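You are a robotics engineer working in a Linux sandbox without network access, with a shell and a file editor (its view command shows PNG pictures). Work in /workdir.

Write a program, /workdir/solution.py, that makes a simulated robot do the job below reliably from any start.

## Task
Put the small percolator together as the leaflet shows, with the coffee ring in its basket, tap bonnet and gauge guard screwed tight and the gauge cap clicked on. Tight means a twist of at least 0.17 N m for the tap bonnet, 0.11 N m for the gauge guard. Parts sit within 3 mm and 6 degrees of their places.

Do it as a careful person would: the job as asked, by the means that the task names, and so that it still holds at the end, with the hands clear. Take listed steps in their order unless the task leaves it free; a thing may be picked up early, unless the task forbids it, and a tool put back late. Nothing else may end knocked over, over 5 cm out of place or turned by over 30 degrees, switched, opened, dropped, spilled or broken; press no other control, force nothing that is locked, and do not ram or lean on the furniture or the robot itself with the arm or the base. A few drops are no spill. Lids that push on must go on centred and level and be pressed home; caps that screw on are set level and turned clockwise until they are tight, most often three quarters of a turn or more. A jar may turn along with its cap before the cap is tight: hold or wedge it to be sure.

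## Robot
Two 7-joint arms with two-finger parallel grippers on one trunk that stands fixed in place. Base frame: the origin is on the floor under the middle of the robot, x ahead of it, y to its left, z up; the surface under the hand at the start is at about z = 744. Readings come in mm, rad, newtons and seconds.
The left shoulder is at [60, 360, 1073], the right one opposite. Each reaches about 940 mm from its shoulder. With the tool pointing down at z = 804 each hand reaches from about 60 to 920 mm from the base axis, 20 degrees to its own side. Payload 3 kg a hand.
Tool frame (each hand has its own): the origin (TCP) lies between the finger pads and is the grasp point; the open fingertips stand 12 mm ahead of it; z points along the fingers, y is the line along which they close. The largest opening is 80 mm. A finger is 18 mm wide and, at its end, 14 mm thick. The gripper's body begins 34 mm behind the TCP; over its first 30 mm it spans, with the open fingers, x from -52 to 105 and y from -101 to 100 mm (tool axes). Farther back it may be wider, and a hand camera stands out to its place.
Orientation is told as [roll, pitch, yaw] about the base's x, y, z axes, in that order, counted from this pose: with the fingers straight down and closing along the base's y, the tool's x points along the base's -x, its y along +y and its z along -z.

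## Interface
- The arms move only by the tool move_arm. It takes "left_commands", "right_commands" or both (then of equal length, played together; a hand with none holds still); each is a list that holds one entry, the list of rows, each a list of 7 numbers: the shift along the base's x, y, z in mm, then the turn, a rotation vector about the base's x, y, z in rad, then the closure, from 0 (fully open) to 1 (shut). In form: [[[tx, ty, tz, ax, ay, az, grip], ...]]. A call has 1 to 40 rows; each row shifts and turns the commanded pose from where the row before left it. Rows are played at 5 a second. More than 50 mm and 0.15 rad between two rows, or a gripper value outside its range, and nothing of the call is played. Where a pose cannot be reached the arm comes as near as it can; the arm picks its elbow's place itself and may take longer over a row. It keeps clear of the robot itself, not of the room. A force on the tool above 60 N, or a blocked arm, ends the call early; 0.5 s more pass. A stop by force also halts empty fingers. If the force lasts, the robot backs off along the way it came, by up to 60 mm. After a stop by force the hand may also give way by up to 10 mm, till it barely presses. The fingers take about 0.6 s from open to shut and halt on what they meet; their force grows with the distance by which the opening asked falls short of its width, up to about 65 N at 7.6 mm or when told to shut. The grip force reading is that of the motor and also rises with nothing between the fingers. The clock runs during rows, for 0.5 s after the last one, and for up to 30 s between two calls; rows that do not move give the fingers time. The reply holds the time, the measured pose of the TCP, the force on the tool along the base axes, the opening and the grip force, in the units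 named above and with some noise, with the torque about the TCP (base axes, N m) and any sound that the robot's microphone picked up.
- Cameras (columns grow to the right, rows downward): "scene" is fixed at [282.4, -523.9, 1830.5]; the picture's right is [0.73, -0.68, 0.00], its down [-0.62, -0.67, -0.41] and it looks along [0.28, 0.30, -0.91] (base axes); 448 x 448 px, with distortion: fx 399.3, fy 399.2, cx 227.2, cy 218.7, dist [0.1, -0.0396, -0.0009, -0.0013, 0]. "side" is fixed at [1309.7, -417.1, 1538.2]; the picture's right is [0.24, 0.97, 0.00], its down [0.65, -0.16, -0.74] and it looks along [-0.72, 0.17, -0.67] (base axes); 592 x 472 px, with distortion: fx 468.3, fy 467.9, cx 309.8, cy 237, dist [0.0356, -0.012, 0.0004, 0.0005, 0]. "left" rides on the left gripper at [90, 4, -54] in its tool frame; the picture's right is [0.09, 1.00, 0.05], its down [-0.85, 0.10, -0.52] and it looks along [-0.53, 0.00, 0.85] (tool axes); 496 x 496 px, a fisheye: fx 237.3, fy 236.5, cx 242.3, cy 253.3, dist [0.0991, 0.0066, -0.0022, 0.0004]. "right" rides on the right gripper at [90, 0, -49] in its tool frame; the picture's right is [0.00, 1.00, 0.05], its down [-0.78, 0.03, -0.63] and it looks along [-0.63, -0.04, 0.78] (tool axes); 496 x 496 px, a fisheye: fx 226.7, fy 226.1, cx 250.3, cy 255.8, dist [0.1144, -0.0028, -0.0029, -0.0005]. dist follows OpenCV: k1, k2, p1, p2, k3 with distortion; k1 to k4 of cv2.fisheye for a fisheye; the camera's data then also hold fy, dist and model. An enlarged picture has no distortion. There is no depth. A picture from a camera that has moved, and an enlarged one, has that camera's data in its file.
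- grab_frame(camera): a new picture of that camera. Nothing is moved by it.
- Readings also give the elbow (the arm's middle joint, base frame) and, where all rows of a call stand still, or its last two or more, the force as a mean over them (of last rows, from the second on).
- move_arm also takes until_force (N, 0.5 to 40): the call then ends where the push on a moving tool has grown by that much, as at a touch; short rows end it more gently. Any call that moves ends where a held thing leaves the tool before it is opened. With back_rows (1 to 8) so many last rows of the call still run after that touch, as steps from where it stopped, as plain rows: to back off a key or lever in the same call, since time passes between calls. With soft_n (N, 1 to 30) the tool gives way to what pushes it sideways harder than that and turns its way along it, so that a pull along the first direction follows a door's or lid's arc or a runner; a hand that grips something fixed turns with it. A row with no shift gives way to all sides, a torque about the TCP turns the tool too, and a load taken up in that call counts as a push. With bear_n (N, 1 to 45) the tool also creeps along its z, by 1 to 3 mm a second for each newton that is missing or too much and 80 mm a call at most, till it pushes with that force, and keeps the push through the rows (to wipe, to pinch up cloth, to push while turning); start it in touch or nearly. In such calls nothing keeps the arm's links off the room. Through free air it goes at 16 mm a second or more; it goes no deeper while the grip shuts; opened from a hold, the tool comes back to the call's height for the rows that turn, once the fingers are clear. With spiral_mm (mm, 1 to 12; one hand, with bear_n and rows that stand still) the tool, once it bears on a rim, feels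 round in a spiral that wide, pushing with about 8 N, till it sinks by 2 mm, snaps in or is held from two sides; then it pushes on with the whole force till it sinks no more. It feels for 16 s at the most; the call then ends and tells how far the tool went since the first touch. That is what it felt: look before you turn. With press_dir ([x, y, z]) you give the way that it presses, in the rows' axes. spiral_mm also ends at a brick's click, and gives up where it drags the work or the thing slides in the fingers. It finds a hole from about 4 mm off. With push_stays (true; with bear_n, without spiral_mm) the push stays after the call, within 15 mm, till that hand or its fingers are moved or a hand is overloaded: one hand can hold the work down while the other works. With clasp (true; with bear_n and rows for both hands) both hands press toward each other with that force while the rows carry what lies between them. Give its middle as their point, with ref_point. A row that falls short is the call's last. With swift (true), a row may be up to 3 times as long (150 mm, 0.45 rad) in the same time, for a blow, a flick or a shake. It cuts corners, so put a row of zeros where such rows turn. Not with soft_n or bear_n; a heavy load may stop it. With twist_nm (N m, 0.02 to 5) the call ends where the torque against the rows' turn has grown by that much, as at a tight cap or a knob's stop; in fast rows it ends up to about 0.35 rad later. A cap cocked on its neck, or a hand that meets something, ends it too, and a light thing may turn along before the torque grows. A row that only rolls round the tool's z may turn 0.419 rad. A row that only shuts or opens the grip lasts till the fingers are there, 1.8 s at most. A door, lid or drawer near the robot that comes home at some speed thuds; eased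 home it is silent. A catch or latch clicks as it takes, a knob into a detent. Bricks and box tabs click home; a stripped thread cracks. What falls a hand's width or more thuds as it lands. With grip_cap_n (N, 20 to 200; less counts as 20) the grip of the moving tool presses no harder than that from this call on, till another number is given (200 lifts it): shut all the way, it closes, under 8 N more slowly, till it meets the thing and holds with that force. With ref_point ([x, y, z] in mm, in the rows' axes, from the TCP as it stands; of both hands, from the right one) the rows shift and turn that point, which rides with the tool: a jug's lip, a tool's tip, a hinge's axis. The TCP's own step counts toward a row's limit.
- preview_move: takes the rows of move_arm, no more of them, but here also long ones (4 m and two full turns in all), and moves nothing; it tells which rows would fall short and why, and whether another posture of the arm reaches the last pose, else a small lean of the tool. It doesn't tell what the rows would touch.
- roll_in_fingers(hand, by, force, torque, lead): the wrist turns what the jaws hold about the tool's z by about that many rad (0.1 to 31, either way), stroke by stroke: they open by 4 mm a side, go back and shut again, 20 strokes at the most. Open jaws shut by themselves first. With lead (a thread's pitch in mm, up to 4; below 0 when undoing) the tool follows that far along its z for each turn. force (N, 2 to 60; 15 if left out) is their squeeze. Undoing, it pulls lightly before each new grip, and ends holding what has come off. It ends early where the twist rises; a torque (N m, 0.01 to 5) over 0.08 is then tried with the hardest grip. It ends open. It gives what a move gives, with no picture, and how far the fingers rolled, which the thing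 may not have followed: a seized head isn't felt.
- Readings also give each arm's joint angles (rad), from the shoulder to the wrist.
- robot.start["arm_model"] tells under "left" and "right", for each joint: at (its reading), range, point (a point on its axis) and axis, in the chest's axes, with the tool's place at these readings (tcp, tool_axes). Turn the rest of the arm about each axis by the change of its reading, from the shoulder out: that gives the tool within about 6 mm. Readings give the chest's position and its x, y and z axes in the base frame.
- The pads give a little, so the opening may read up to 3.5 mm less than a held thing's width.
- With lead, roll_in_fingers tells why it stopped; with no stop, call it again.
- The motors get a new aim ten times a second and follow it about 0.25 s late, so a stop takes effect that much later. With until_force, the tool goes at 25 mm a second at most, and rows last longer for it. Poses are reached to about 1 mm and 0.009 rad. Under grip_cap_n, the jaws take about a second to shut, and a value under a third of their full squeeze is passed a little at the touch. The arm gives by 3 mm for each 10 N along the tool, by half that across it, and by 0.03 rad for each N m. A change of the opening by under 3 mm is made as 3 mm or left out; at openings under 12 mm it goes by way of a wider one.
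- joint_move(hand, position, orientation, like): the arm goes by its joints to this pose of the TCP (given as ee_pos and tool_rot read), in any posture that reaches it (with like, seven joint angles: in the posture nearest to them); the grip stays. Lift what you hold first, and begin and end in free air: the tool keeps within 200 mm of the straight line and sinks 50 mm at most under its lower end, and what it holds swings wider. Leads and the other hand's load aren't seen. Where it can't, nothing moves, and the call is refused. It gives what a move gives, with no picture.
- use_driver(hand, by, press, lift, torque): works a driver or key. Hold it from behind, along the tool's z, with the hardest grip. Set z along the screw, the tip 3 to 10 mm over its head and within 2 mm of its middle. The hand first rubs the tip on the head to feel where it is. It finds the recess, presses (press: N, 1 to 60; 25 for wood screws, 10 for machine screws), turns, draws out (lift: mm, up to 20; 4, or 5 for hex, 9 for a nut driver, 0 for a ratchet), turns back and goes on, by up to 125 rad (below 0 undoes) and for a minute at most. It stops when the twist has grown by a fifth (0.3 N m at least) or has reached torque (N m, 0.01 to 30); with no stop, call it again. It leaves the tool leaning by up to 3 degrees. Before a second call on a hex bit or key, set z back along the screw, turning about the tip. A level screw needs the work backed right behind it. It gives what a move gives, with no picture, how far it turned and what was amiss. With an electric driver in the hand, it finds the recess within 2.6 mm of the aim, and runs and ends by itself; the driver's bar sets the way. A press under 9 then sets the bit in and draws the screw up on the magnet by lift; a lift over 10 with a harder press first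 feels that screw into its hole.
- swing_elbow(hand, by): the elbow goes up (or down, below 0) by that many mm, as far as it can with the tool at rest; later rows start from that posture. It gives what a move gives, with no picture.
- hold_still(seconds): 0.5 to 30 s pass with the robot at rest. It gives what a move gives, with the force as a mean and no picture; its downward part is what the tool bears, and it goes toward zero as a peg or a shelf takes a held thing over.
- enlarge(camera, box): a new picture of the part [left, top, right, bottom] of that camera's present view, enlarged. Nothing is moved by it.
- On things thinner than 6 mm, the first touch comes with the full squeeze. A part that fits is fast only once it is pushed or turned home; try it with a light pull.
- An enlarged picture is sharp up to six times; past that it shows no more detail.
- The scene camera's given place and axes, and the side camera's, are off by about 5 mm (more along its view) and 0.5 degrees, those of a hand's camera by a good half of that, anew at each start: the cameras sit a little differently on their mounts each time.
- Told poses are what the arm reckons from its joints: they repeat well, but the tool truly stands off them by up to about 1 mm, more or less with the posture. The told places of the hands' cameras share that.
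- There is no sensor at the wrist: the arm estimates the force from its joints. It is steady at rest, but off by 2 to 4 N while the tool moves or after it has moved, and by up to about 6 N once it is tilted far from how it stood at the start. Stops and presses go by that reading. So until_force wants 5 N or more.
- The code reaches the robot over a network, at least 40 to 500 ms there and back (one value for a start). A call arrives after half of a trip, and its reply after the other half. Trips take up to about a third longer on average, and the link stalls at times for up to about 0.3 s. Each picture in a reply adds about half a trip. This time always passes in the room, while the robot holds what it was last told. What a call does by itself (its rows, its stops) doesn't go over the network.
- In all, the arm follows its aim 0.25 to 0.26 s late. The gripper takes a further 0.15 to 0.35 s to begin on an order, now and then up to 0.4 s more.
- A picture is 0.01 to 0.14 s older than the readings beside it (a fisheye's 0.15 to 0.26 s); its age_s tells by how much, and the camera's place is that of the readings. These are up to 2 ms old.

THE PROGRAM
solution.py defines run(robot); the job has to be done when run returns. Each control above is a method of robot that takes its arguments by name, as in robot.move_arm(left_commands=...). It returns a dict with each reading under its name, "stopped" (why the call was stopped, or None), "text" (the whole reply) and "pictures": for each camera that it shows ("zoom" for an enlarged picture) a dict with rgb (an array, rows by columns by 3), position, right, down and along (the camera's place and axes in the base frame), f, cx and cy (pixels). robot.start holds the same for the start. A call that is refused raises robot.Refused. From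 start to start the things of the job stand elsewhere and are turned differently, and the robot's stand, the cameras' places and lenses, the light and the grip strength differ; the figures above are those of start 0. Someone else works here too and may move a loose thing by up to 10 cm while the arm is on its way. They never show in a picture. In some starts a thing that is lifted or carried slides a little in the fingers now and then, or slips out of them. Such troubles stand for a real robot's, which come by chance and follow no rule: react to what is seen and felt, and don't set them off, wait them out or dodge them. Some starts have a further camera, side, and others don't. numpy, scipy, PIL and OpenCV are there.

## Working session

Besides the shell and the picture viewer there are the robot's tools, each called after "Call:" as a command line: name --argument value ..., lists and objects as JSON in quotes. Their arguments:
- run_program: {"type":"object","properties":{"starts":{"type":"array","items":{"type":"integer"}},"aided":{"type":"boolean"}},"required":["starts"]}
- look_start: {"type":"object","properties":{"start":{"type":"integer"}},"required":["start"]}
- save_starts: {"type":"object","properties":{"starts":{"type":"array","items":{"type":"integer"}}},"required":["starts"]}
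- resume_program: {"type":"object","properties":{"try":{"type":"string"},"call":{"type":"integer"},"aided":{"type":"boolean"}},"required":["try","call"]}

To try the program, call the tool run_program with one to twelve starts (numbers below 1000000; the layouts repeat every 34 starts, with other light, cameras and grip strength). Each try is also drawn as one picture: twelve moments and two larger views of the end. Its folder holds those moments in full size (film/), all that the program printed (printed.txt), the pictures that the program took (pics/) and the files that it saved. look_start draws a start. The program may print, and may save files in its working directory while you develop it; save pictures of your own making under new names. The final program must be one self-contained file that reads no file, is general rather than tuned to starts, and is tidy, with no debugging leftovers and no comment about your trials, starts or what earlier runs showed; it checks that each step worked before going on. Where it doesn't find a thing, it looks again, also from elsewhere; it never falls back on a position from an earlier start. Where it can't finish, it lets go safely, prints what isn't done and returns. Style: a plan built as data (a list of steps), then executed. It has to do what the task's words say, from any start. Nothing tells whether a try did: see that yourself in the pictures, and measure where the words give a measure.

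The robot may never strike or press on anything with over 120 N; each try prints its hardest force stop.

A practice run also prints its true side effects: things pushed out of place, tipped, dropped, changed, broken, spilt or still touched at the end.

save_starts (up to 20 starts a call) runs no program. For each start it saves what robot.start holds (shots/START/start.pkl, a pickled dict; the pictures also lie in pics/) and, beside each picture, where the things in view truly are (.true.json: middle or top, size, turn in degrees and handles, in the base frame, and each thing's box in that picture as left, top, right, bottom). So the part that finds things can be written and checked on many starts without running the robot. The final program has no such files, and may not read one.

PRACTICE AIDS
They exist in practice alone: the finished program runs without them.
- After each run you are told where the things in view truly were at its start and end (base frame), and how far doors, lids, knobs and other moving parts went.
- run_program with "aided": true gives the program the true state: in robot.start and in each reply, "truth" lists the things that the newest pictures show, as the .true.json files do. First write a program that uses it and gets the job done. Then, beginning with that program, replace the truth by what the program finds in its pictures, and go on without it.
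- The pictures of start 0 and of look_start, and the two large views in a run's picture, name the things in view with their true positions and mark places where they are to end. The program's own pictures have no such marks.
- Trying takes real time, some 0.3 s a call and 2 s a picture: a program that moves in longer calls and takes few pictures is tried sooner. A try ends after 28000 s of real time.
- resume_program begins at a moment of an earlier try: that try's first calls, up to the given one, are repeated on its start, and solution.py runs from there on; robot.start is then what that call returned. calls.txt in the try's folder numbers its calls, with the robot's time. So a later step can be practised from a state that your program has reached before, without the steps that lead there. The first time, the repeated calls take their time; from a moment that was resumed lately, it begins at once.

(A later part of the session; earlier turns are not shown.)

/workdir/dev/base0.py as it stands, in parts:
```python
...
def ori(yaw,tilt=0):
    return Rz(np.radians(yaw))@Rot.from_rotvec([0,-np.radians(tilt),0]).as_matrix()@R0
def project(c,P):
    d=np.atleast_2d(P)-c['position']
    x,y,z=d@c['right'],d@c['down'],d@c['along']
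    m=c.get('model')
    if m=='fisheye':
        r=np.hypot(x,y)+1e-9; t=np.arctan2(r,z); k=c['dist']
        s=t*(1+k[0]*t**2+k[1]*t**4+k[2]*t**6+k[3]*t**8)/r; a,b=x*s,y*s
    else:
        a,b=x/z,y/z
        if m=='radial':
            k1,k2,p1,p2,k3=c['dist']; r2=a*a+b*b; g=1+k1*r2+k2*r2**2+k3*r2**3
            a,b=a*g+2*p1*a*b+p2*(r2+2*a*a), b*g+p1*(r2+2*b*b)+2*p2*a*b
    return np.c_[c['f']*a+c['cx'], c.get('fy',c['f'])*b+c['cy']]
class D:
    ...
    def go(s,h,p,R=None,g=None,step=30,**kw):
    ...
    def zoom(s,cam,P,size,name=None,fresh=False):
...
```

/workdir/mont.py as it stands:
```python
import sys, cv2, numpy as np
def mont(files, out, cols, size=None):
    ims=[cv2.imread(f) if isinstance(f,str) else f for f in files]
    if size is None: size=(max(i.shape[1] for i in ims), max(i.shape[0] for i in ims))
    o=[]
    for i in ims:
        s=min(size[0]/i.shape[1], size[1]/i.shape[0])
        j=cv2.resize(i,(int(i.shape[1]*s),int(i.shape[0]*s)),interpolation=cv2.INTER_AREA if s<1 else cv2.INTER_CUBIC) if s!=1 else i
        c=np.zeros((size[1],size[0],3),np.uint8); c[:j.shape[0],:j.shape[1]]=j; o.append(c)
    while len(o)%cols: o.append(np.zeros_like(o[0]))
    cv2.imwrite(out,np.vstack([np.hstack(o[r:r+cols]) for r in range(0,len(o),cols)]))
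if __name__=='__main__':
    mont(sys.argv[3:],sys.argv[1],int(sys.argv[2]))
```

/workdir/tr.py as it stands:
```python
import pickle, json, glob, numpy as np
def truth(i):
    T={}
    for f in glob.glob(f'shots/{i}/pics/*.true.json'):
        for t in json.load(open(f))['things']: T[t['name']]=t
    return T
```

View /workdir/v/m.png

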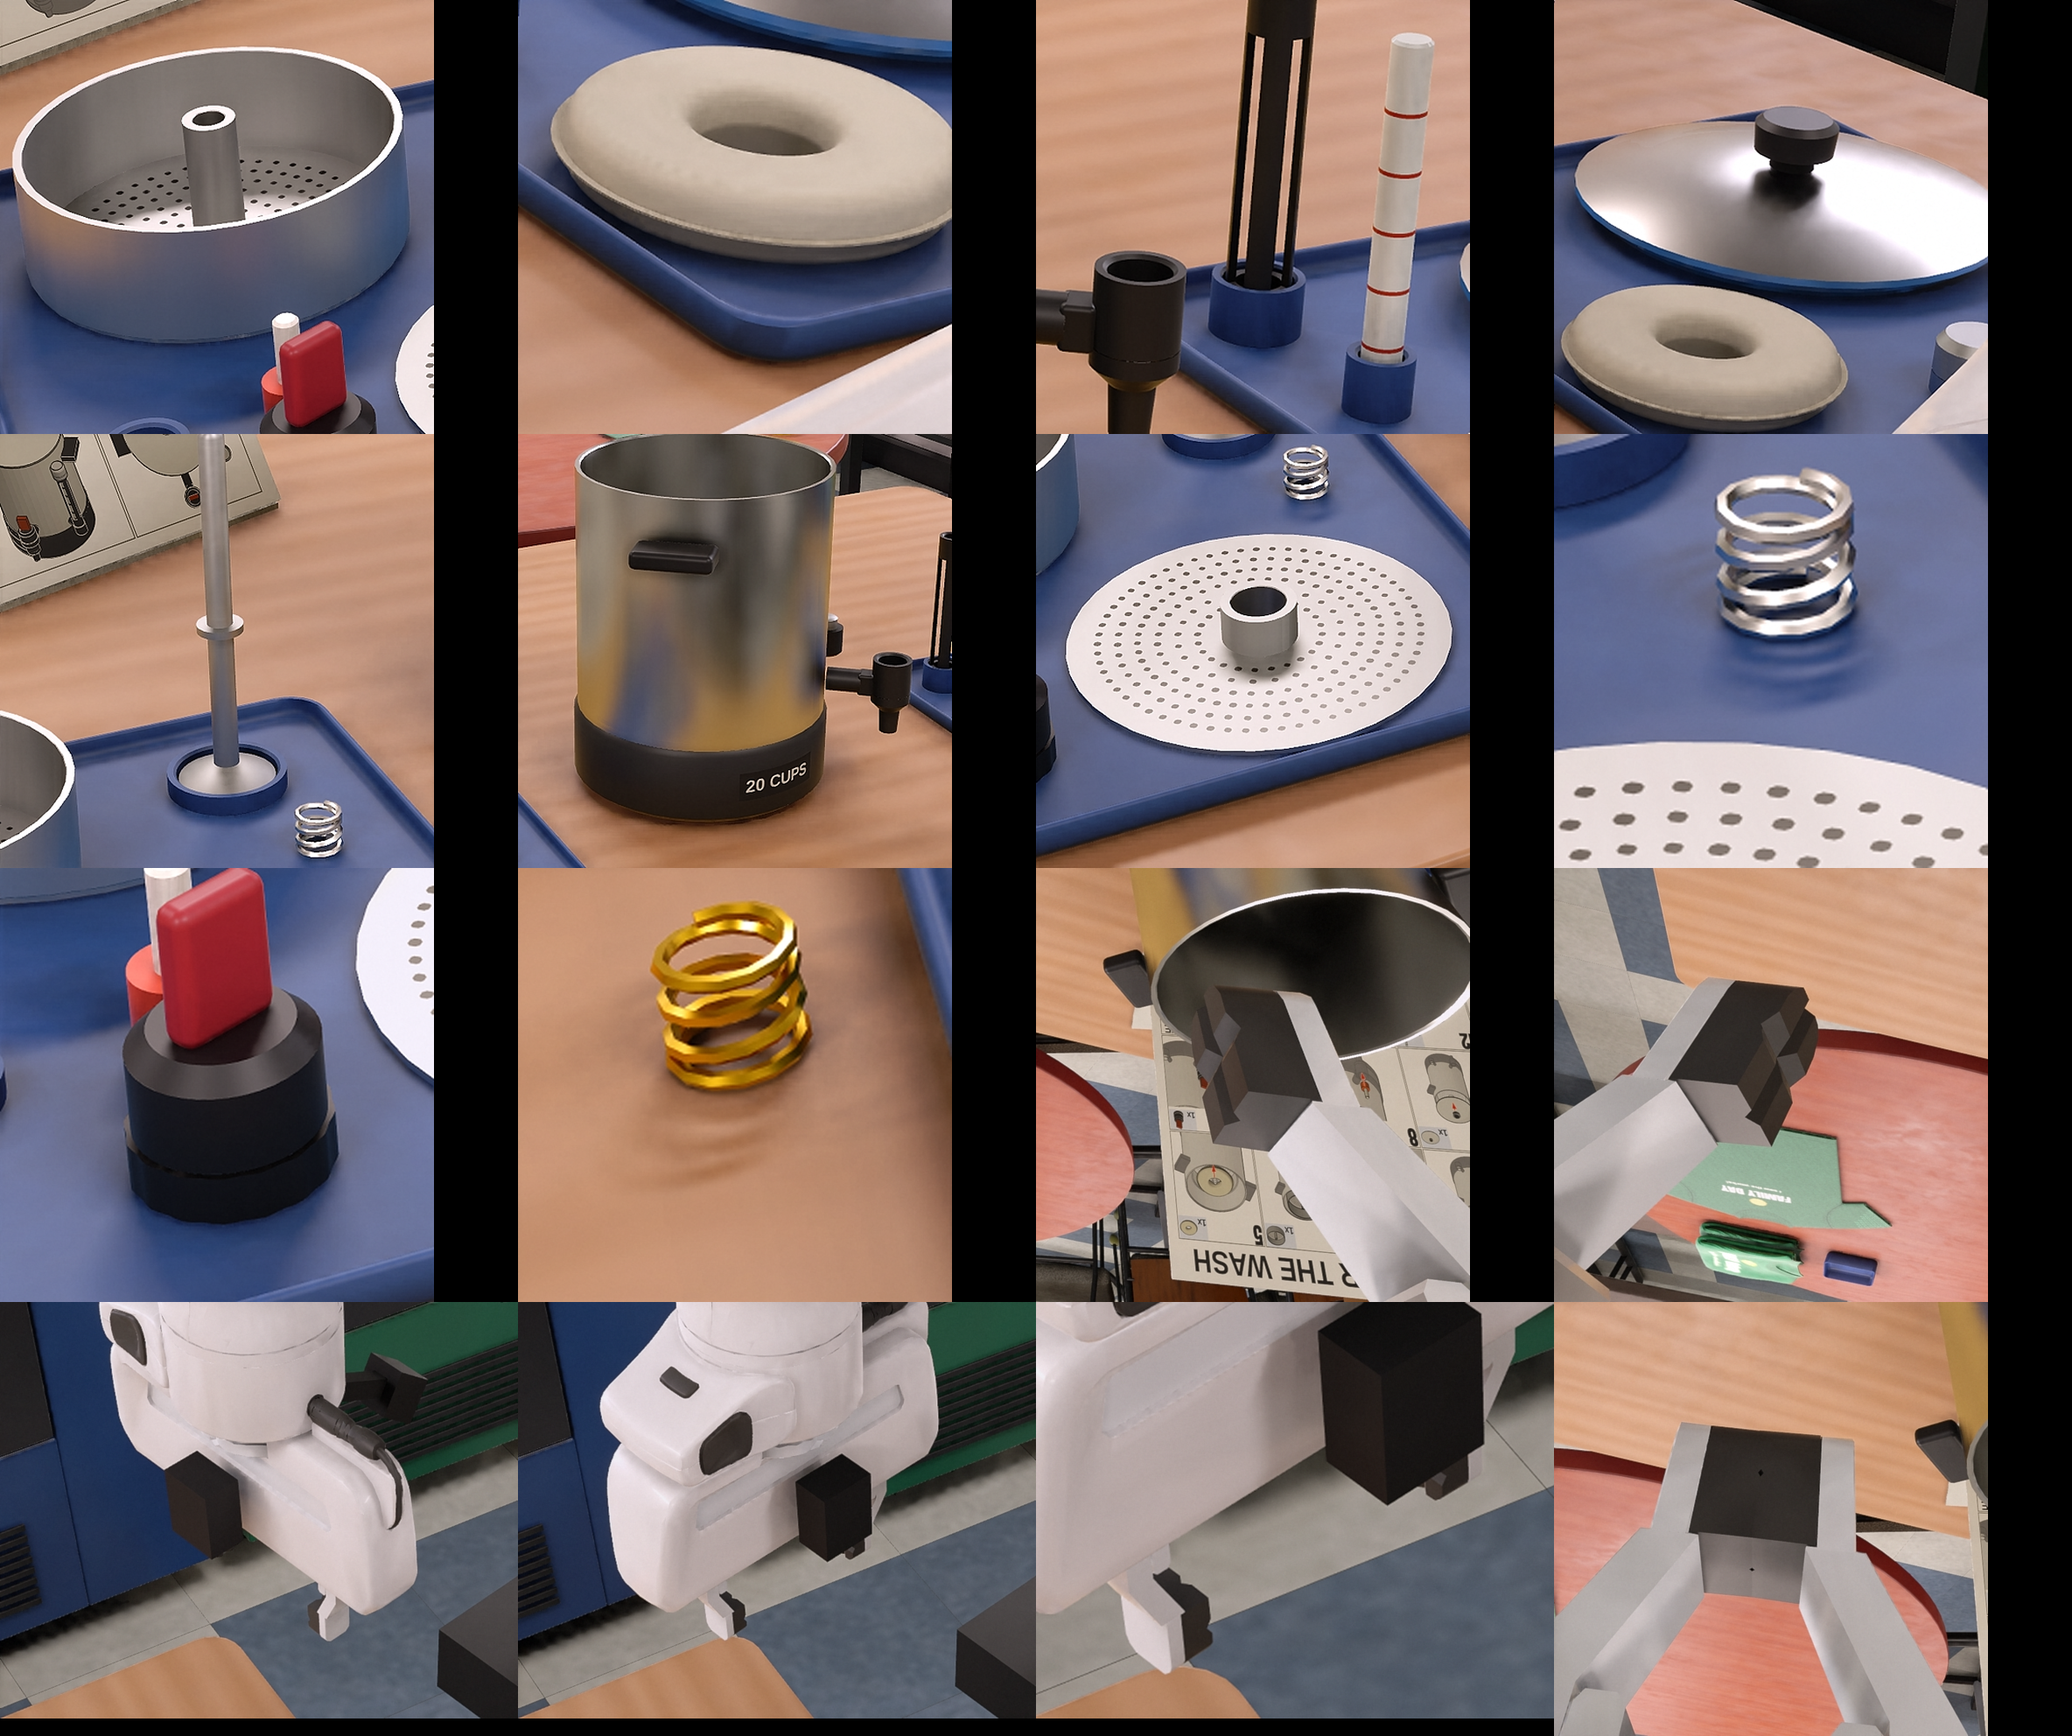

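```bash
cd /workdir; cat > dev/e2.py <<'E'
def look_at(d,h,P,dist,yaw,tilt=0,ang=45):
    R=ori(yaw,tilt); a=np.radians(ang)
    v=R@np.array([-np.sin(a),0,np.cos(a)])
    p=np.array(P)-dist*v-R@[90,0,-50]
    return d.go(h,p,R)
def run(robot):
    d=D(robot); T={t['name']:t for t in robot.start['truth']}
    c=np.array(T['small percolator']['centre']); zt=735
    # gripper from two sides
    d.go('right',[420,-330,1000],ori(0)); 
    d.go('left',[420,150,1000],ori(0)); 
    for y in (-40,50,140):
        d.go('left',[420,150,960],ori(y)); d.zoom('scene',[420,150,1040],330,'g%d'%y,True)
    d.go('left',[420,150,960],ori(50)); d.zoom('scene',[420,150,975],130,'gf',True)
    d.go('left',[420,150,960],ori(50),g=.8); d.zoom('scene',[420,150,975],130,'gf2',True)
    d.go('left',[420,150,960],ori(-40),g=0); d.zoom('scene',[420,150,975],130,'gf3',True)
    d.go('left',[450,250,1000],ori(0))
    look_at(d,'left',[620,247,760],170,0,0,50)
    d.zoom('left',T['tap bonnet']['centre'],80,'h_bonnet',True)
    d.zoom('left',T['tap seat cup']['centre'],60,'h_cup')
    d.go('left',[450,250,1000],ori(0))
    look_at(d,'left',[642,242,760],150,-70,0,50)
    d.zoom('left',T['tap seat cup']['centre'],60,'h_cup2',True)
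    d.zoom('left',T['tap bonnet']['centre'],80,'h_bonnet2')
    d.go('left',[500,300,1100],ori(0))
    # percolator from above
    d.go('right',[420,-330,1100],ori(0)); 
    look_at(d,'right',[675,-131,960],170,0,0,0)
    d.zoom('right',[675,-131,900],300,'p_top',True)
    d.zoom('right',[675,-131,780],120,'p_well')
    look_at(d,'right',[675,-131,960],170,0,0,15)
    d.zoom('right',[675,-131,900],300,'p_top2',True)
    d.zoom('right',[675,-131,780],120,'p_well2')
    d.go('right',[500,-250,1100],ori(0)); 
    a=np.radians(-54-90); tap=c+125*np.array([np.cos(a),np.sin(a),0]); tap[2]=zt+70
    a=np.radians(-54-40); ga=c+110*np.array([np.cos(a),np.sin(a),0]); ga[2]=zt+70
    d.go('right',[440,-250,1000],ori(0,20)); 
    look_at(d,'right',tap,200,0,20,50)
    d.zoom('right',tap,130,'p_tap',True); d.zoom('right',ga,100,'p_gauge'); d.zoom('right',c,330,'p_all')
    d.zoom('right',T['sight tube']['centre'],160,'h_tube'); d.zoom('right',T['gauge guard']['centre'],160,'h_guard'); d.zoom('right',T['percolator lid']['centre'],200,'h_lid')
    d.go('right',[440,-250,1000],ori(0,0)); 
    look_at(d,'right',tap,230,36,0,12)
    d.zoom('right',tap,80,'p_tap2',True); d.zoom('right',ga,80,'p_gauge2')
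    d.go('right',[440,-300,1050],ori(0,0)); 
    look_at(d,'right',T['gauge cap']['centre'],150,0,0,50)
    d.zoom('right',T['gauge cap']['centre'],50,'h_cap',True)
    d.zoom('right',T['coffee filter ring']['centre'],120,'h_ring')
    d.go('right',[440,-300,1050],ori(0,0)); 
    look_at(d,'right',[640,-350,864],150,0,0,30)
    d.zoom('right',[673,-358,850],60,'h_guardtop',True)
    d.zoom('right',[606,-336,850],60,'h_tubetop')
E
cat dev/base0.py dev/e2.py > solution.py
cat > rect.py <<'E'
import sys,pickle,cv2,numpy as np
sys.path.insert(0,'dev')
from base0 import *
def load(f): return pickle.load(open(f,'rb'))
def rect(c,O,U,V,w,h,s,grid=10):
    # plane O + u U + v V, u in w, v in h
    us=np.arange(w[0],w[1],1/s); vs=np.arange(h[1],h[0],-1/s)
    uu,vv=np.meshgrid(us,vs); P=np.array(O)+uu.reshape(-1,1)*U+vv.reshape(-1,1)*V
    px=project(c,P).astype(np.float32).reshape(len(vs),len(us),2)
    im=cv2.remap(np.ascontiguousarray(c['rgb'][:,:,::-1]),px[...,0],px[...,1],cv2.INTER_CUBIC)
    im=(255*(im/255.)**0.7).astype(np.uint8)
    o=im.copy()
    for u in range(int(np.ceil(w[0]/grid))*grid,int(w[1]),grid):
        x=int(round((u-w[0])*s)); cv2.line(o,(x,0),(x,len(vs)),(0,255,0),1); cv2.putText(im,str(u),(x-8,10),0,.35,(0,255,255),1)
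    for v in range(int(np.ceil(h[0]/grid))*grid,int(h[1]),grid):
        y=int(round((h[1]-v)*s)); cv2.line(o,(0,y),(len(us),y),(0,255,0),1); cv2.putText(im,str(v),(0,y+3),0,.35,(0,255,255),1)
    return cv2.addWeighted(im,.75,o,.25,0)
def vrect(c,O,w,h,s,grid=10):
    d=np.array(O,float)-c['position']; d[2]=0; d/=np.linalg.norm(d)
    return rect(c,O,np.array([d[1],-d[0],0]),np.array([0,0,1.]),w,h,s,grid)
E
```

```text
(no output)
```

Call:
run_program --starts '[1]' --aided true

```text
start 1: the program ran to its end; ended at 88 s after 65 calls; force stops 0; side effects: none; picture: runs/006_start1/film.png
truly, at the start (base frame, mm): pump stem middle [741.0, 71.0, 814.0], turned -160.0 degrees; stem spring middle [679.0, 72.0, 747.0], turned -55.0 degrees; coffee basket middle [755.0, 207.0, 763.0], turned -119.0 degrees; coffee filter ring middle [512.0, -327.0, 748.0], turned -25.0 degrees; spreader plate middle [606.0, 147.0, 747.0], turned 80.0 degrees; percolator lid middle [574.0, -486.0, 762.0], turned -84.0 degrees; tap seat cup middle [642.0, 242.0, 758.0], turned -108.0 degrees; tap spring middle [669.0, 344.0, 742.0], turned 4.0 degrees; sight tube middle [606.0, -336.0, 802.0], turned -15.0 degrees; tap bonnet middle [604.0, 253.0, 767.0], turned 100.0 degrees; gauge guard middle [673.0, -358.0, 801.0], turned 170.0 degrees; gauge cap middle [438.0, -393.0, 751.0], turned 28.0 degrees; small percolator middle [675.0, -131.0, 847.0], turned -54.0 degrees; lid tray middle [547.0, -421.0, 747.0], turned -108.0 degrees; basket tray middle [676.0, 177.0, 741.0], turned -105.0 degrees
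truly, at the end (base frame, mm): pump stem middle [741.0, 71.0, 814.0], turned -160.0 degrees; stem spring middle [679.0, 72.0, 747.0], turned -55.0 degrees; coffee basket middle [755.0, 207.0, 763.0], turned -119.0 degrees; coffee filter ring middle [512.0, -327.0, 748.0], turned -25.0 degrees; spreader plate middle [606.0, 147.0, 747.0], turned 80.0 degrees; percolator lid middle [574.0, -486.0, 762.0], turned -84.0 degrees; tap seat cup middle [642.0, 242.0, 758.0], turned -108.0 degrees; tap spring middle [669.0, 344.0, 742.0], turned 4.0 degrees; sight tube middle [606.0, -336.0, 802.0], turned -15.0 degrees; tap bonnet middle [604.0, 253.0, 767.0], turned 100.0 degrees; gauge guard middle [673.0, -358.0, 801.0], turned 170.0 degrees; gauge cap middle [438.0, -393.0, 751.0], turned 28.0 degrees; lid tray middle [547.0, -421.0, 747.0], turned -108.0 degrees; small percolator middle [675.0, -131.0, 847.0], turned -54.0 degrees; basket tray middle [676.0, 177.0, 741.0], turned -105.0 degrees
.  1074.2] err [ 0.6 -0.3 -0.4] [ 0.    -0.002  0.   ] None [0.4, -2.2, 1.2] [0.218, 0.489, 0.15, 1.384, -0.073, 1.274, 0.374] []
p_top2 [126, 11, 422, 307] 0.73 times; it has an f, cx and cy of its own
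p_well2 [237, 105, 315, 182] 5.27 times; it has an f, cx and cy of its own
go right [ 500 -250 1100] err [-1.1  0.2 -0.7] [0.001 0.    0.002] None [0.1, 1.4, 0.5] [0.133, -0.311, 0.105, 2.33, 0.038, 1.121, 0.215] []
go right [ 440 -250 1000] err [ 0.7 -0.1  0.7] [ 0.003  0.002 -0.002] None [0.4, -0.7, -0.8] [0.126, -0.504, 0.197, 2.882, -0.019, 0.424, 0.333] []
go right [ 487.6 -204.5  857.2] err [ 0.1  0.4 -0.5] [-0.004  0.002 -0.001] None [0.8, -1.0, -1.7] [-0.351, 0.187, 0.55, 2.594, -1.299, 0.166, 1.442] []
p_tap [188, 240, 335, 387] 3.01 times; it has an f, cx and cy of its own
p_gauge [193, 298, 270, 375] 5.59 times; it has an f, cx and cy of its own
p_all [193, 255, 442, 496] 0.87 times; it has an f, cx and cy of its own
h_tube [74, 238, 208, 373] 2.66 times; it has an f, cx and cy of its own
h_guard [95, 268, 202, 375] 3.43 times; it has an f, cx and cy of its own
h_lid [0, 186, 110, 311] 2.26 times; it has an f, cx and cy of its own
go right [ 440 -250 1000] err [0.  0.2 1. ] [ 0.005 -0.003  0.001] None [0.6, -0.2, 0.1] [-0.223, -0.419, 0.51, 2.649, 0.269, 0.876, 0.075] []
go right [ 608.  -179.7  980. ] err [ 0.7 -0.9 -0.3] [-0.002  0.002 -0.   ] None [1.0, 0.4, 0.5] [-0.213, 0.223, 0.548, 2.066, -0.148, 0.892, -0.209] []
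p_tap2 [236, 123, 314, 201] 5.51 times; it has an f, cx and cy of its own
p_gauge2 [162, 173, 231, 242] 6.52 times; it has an f, cx and cy of its own
go right [ 440 -300 1050] err [-0.4  0.7 -0.3] [-0.002 -0.004  0.002] None [0.4, 0.2, 0.6] [-0.3, -0.531, 0.44, 2.608, 0.251, 1.033, -0.047] []
go right [ 413.1 -393.   797.4] err [-0.8 -0.5  0.6] [-0.004  0.004 -0.004] None [2.5, -0.4, 1.4] [-0.454, 0.161, 0.283, 2.836, -0.304, 0.162, 0.129] []
h_cap [224, 275, 299, 350] 6.17 times; it has an f, cx and cy of its own
h_ring [271, 307, 392, 428] 2.89 times; it has an f, cx and cy of its own
go right [ 440 -300 1050] err [ 0.4 -0.2  0. ] [ 0.002 -0.006  0.003] None [0.8, -0.1, -1.0] [-0.36, -0.545, 0.49, 2.606, 0.288, 1.038, -0.082] []
go right [ 655.  -350.   943.9] err [ 0.4  0.4 -0.1] [0.002 0.007 0.004] None [1.3, 1.3, 1.5] [-0.442, 0.332, 0.482, 2.018, -0.201, 0.845, 0.148] []
h_guardtop [218, 223, 293, 298] 6.50 times; it has an f, cx and cy of its own
h_tubetop [248, 135, 338, 225] 4.88 times; it has an f, cx and cy of its own
```

```bash
cd /workdir; R=$(ls -d runs/* | tail -1); grep -v times $R/printed.txt | cut -c1-200; python3 mont.py v/m.png 4 $R/p_*.png $R/h_*.png;
```

```text
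go right [ 420 -330 1000] err [-0.3 -0.9  0. ] [ 0.    -0.004  0.   ] None [1.0, -0.4, 1.8] [0.066, -0.487, 0.014, 2.758, 0.009, 0.867, 0.073] []
go left [ 420  150 1000] err [-0.7 -0.7  0.3] [0.002 0.    0.001] None [0.5, 1.2, 0.6] [0.227, -0.312, 0.305, 2.59, 0.119, 0.853, 0.442] []
go left [420 150 960] err [ 0.9  0.2 -0.7] [-0.     0.003 -0.007] None [0.4, 0.3, 0.8] [0.311, -0.22, 0.22, 2.63, 0.073, 0.73, -0.234] []
go left [420 150 960] err [-0.2  0.   0.8] [ 0.002 -0.001  0.005] None [-0.1, 1.0, 0.7] [0.124, -0.239, 0.415, 2.632, 0.141, 0.735, 1.304] []
go left [420 150 960] err [-0.5  0.1  0.8] [-0.001  0.006 -0.   ] None [-2.1, 0.8, -0.6] [-0.986, -1.484, 1.328, 2.506, 1.321, 1.649, 2.072] []
go left [420 150 960] err [-0.6  0.1 -1.9] [-0.006  0.002  0.001] None [0.3, -0.2, 0.4] [-0.942, -1.323, 1.349, 2.522, 1.251, 1.497, 0.538] []
go left [420 150 960] err [ 0.4 -0.1  1. ] [ 0.003 -0.005 -0.002] None [-1.2, -1.1, 0.0] [-0.942, -1.339, 1.342, 2.517, 1.251, 1.508, 0.536] []
go left [420 150 960] err [ 0.1  0.3 -0.6] [ 0.004 -0.001 -0.006] None [0.1, 0.6, -0.9] [-0.89, -1.124, 1.353, 2.532, 1.134, 1.325, -0.979] []
go left [ 450  250 1000] err [ 0.4 -0.8  0.3] [-0.004  0.004  0.007] None [-0.9, -0.5, -0.7] [-1.112, -1.176, 1.229, 2.524, 1.072, 1.442, -0.522] []
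go left [579.8 247.  819.3] err [-0.1  0.   0.3] [-0.    -0.003 -0.002] None [-0.9, -0.2, -0.2] [-1.649, -1.216, 1.826, 2.168, 1.405, 1.166, -0.599] []
go left [ 450  250 1000] err [-0.2  0.7 -0.9] [ 0.    -0.005  0.   ] None [-0.6, 1.2, -0.2] [-1.101, -1.168, 1.229, 2.534, 1.07, 1.419, -0.527] []
go left [633.5 265.4 806.4] err [ 0.2 -0.3 -0.2] [0.003 0.003 0.002] None [-0.5, -0.4, 1.4] [-1.885, -1.122, 1.965, 1.988, 1.269, 1.058, -1.78] []
go left [ 500  300 1100] err [-1.1  0.   0.2] [-0.002  0.    -0.003] None [-0.8, 0.9, 1.3] [-1.356, -1.103, 1.096, 2.271, 0.918, 1.593, -0.611] []
go right [ 420 -330 1100] err [-0.1 -0.2  0. ] [ 0.    -0.002  0.   ] None [1.6, 1.0, 0.6] [0.066, -0.609, 0.014, 2.578, 0.009, 1.173, 0.075] []
go right [ 765. -131. 1080.] err [0.6 0.  0.6] [-0.002  0.     0.   ] None [-0.4, -2.5, 0.7] [0.229, 0.679, 0.14, 1.058, -0.089, 1.412, 0.351] []
go right [ 721.  -131.  1074.2] err [ 0.6 -0.3 -0.4] [ 0.    -0.002  0.   ] None [0.4, -2.2, 1.2] [0.218, 0.489, 0.15, 1.384, -0.073, 1.274, 0.374] []
go right [ 500 -250 1100] err [-1.1  0.2 -0.7] [0.001 0.    0.002] None [0.1, 1.4, 0.5] [0.133, -0.311, 0.105, 2.33, 0.038, 1.121, 0.215] []
go right [ 440 -250 1000] err [ 0.7 -0.1  0.7] [ 0.003  0.002 -0.002] None [0.4, -0.7, -0.8] [0.126, -0.504, 0.197, 2.882, -0.019, 0.424, 0.333] []
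go right [ 487.6 -204.5  857.2] err [ 0.1  0.4 -0.5] [-0.004  0.002 -0.001] None [0.8, -1.0, -1.7] [-0.351, 0.187, 0.55, 2.594, -1.299, 0.166, 1.442] []
go right [ 440 -250 1000] err [0.  0.2 1. ] [ 0.005 -0.003  0.001] None [0.6, -0.2, 0.1] [-0.223, -0.419, 0.51, 2.649, 0.269, 0.876, 0.075] []
go right [ 608.  -179.7  980. ] err [ 0.7 -0.9 -0.3] [-0.002  0.002 -0.   ] None [1.0, 0.4, 0.5] [-0.213, 0.223, 0.548, 2.066, -0.148, 0.892, -0.209] []
go right [ 440 -300 1050] err [-0.4  0.7 -0.3] [-0.002 -0.004  0.002] None [0.4, 0.2, 0.6] [-0.3, -0.531, 0.44, 2.608, 0.251, 1.033, -0.047] []
go right [ 413.1 -393.   797.4] err [-0.8 -0.5  0.6] [-0.004  0.004 -0.004] None [2.5, -0.4, 1.4] [-0.454, 0.161, 0.283, 2.836, -0.304, 0.162, 0.129] []
go right [ 440 -300 1050] err [ 0.4 -0.2  0. ] [ 0.002 -0.006  0.003] None [0.8, -0.1, -1.0] [-0.36, -0.545, 0.49, 2.606, 0.288, 1.038, -0.082] []
go right [ 655.  -350.   943.9] err [ 0.4  0.4 -0.1] [0.002 0.007 0.004] None [1.3, 1.3, 1.5] [-0.442, 0.332, 0.482, 2.018, -0.201, 0.845, 0.148] []
```

View /workdir/v/m.png

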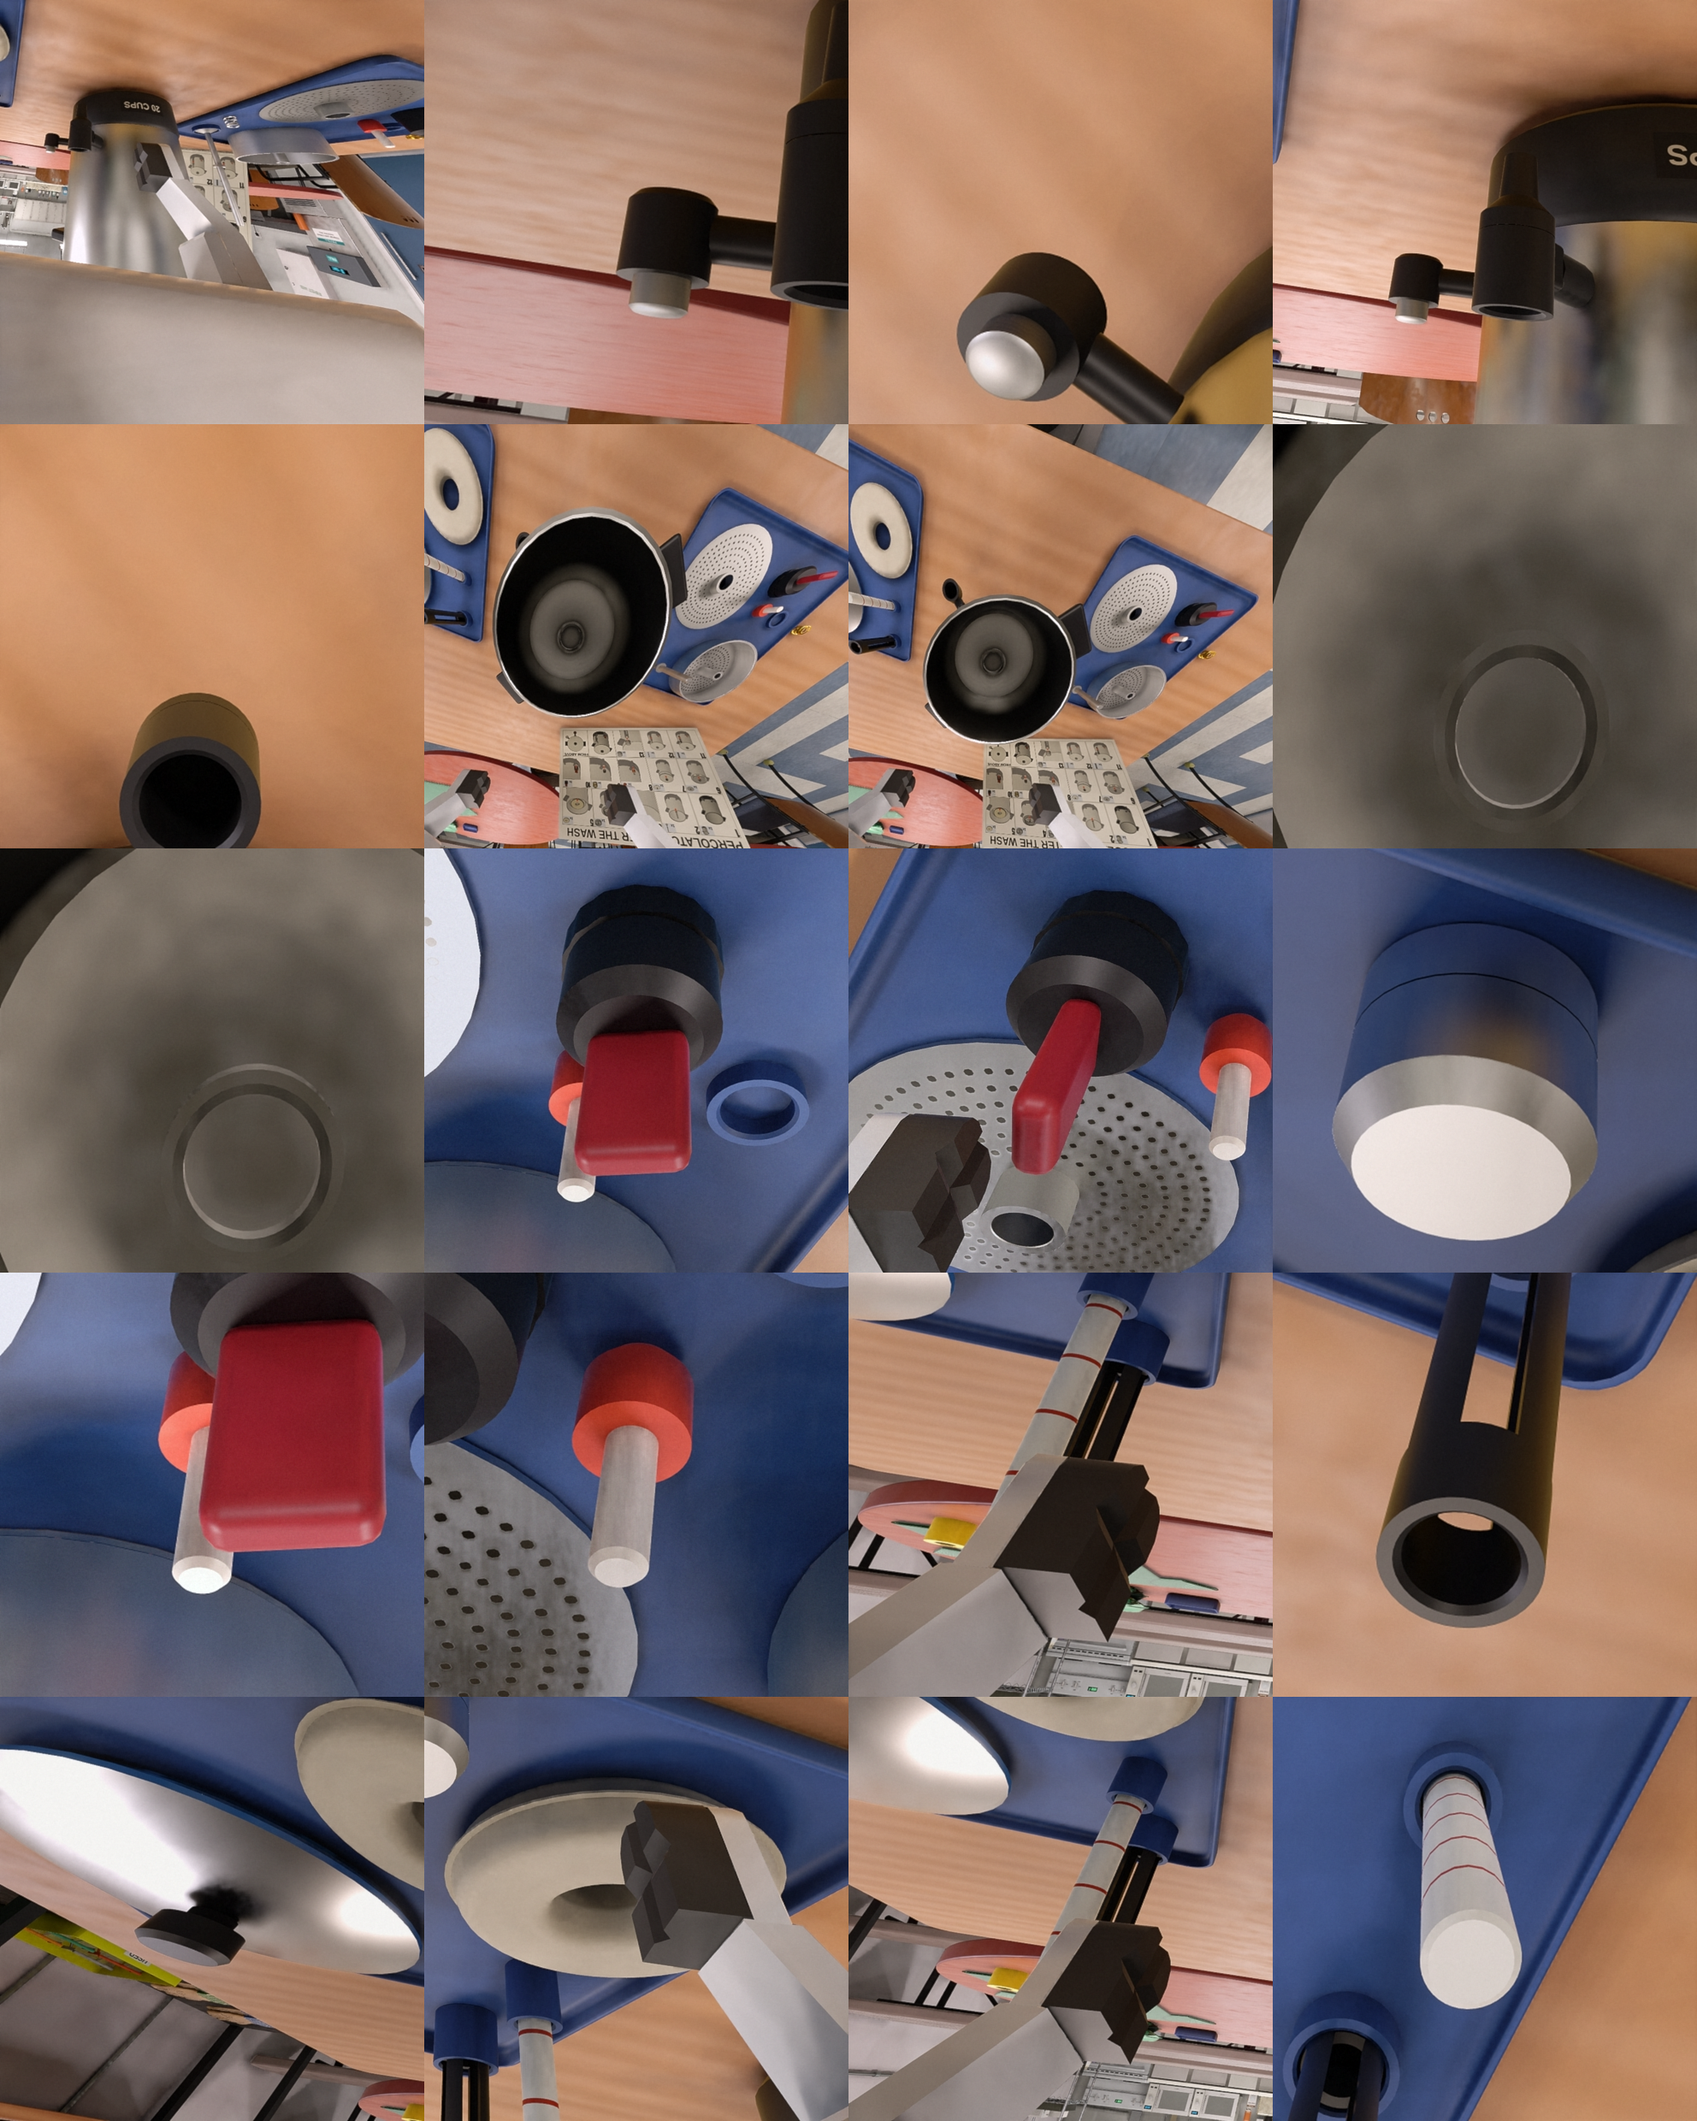

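```bash
cd /workdir; cat > t2.py <<'E'
from rect import *
from mont import mont
R='runs/006_start1/'
o=[]
for n in ['g-40','g50','g140']:
    c,st=load(R+n+'.pkl'); p=np.array(st['left_ee_pos']); o.append(vrect(c,p,(-160,160),(-40,260),2,20))
for n in ['gf','gf2','gf3']:
    c,st=load(R+n+'.pkl'); p=np.array(st['left_ee_pos']); o.append(vrect(c,p,(-64,64),(-40,80),5,10)); print(st['left_finger_gap'])
mont(o,'v/m.png',3)
E
python3 t2.py
```

```text
80.0
16.3
80.0
```

View /workdir/v/m.png

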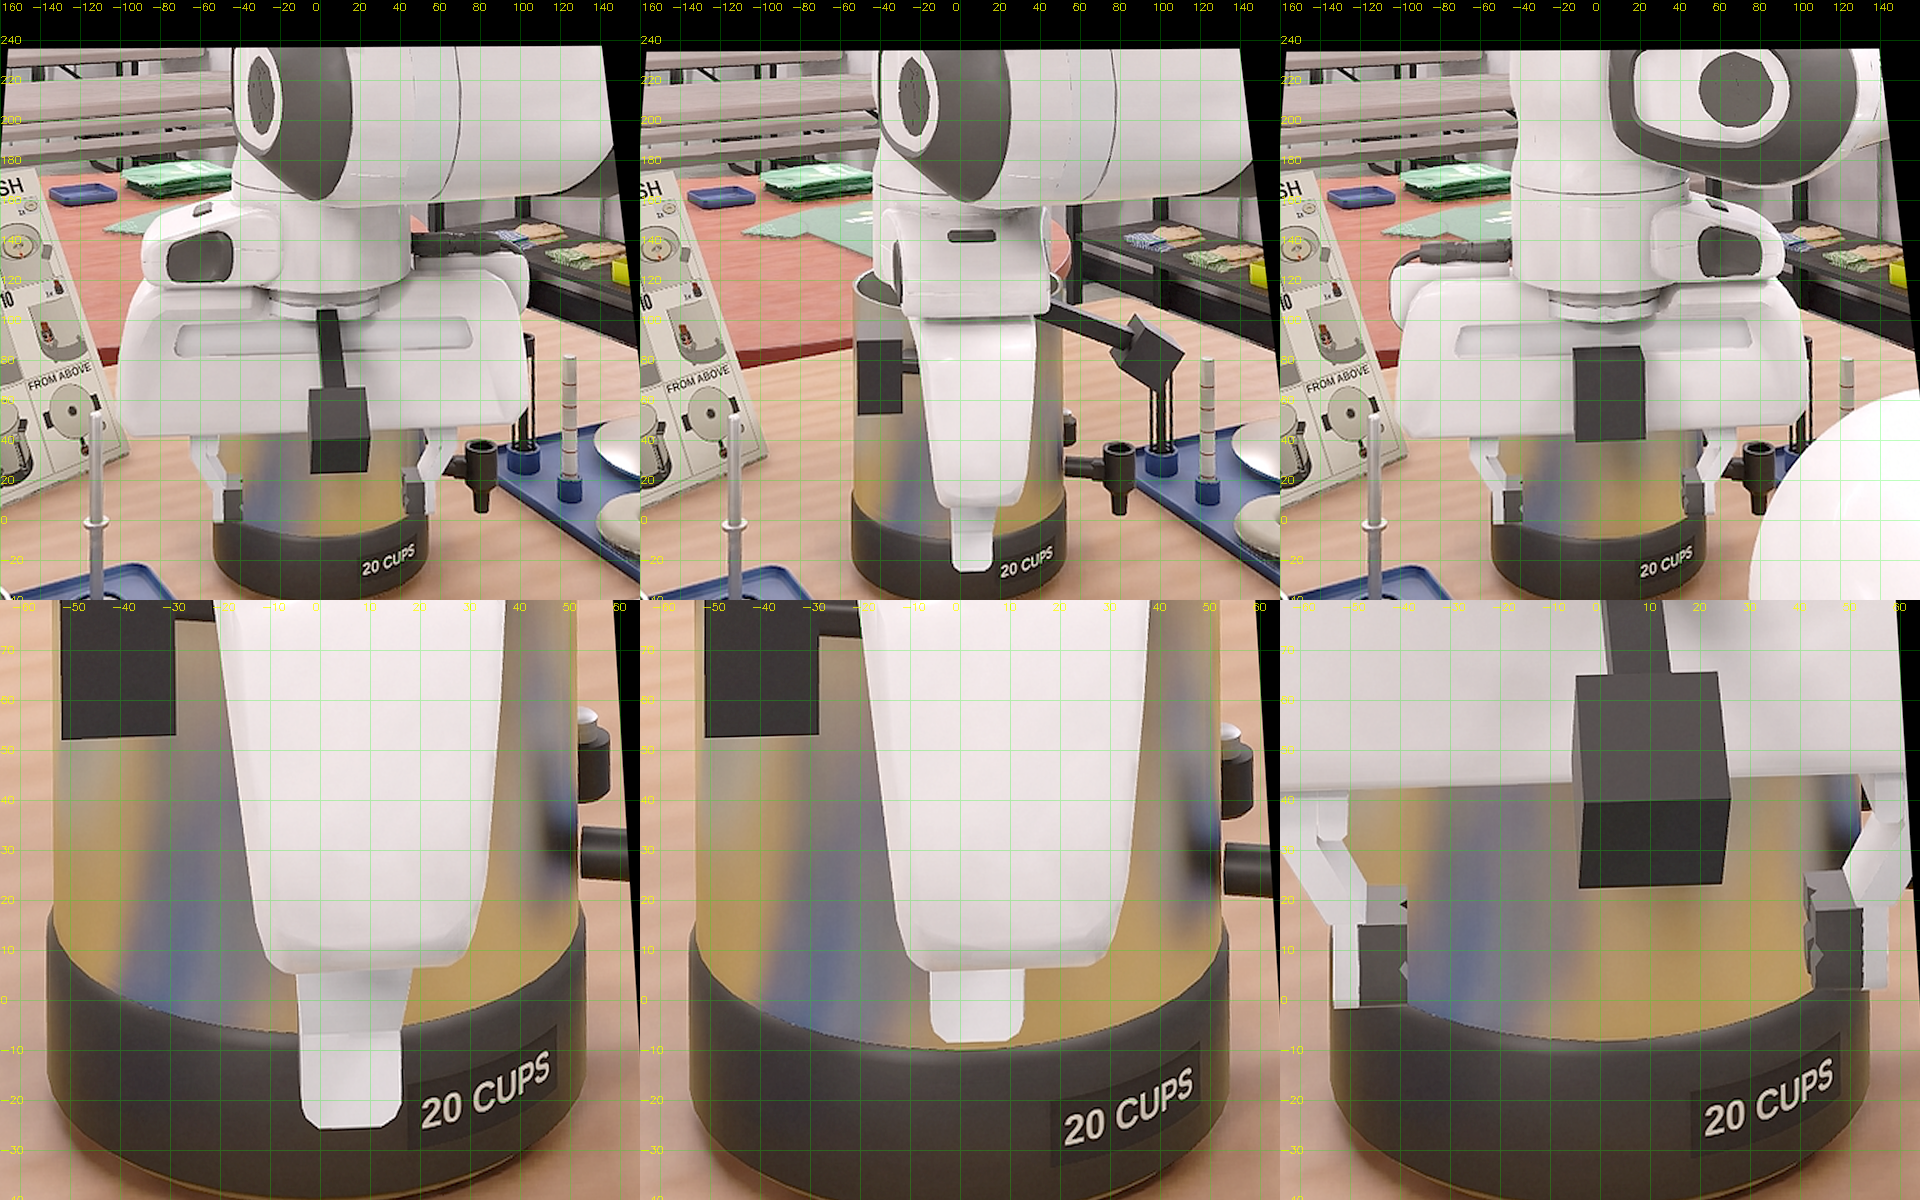

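```bash
cd /workdir; cat > t2.py <<'E'
from rect import *
from mont import mont
from tr import truth
T=truth(1)
R='runs/005_start1/'
def V(n,f,w,h,s,g,R=R,O=None):
    c,st=load(R+f+'.pkl'); p=np.array(O if O is not None else [*T[n]['centre'][:2],T[n]['foot_top_z'][0]],float); return vrect(c,p,w,h,s,g)
o=[V('pump stem','s_pump_stem',(-40,50),(-20,170),5,10),
V('small percolator','s_small_percolator',(-110,170),(-50,280),3,10),
V('gauge guard','s_gauge_guard',(-70,90),(-20,150),5.5,10)]
cv2.imwrite('v/m.png',np.hstack([cv2.copyMakeBorder(i,0,1000-i.shape[0],0,0,0) for i in o]))
o=[V('coffee basket','s_coffee_basket',(-75,85),(-35,90),5,10),V('spreader plate','s_spreader_plate',(-75,85),(-45,60),5,10),
V('coffee filter ring','s_coffee_filter_ring',(-60,70),(-30,60),6,10),V('percolator lid','s_percolator_lid',(-100,100),(-50,80),4,10)]
mont(o,'v/m2.png',2)
E
python3 t2.py
```

```text
(no output)
```

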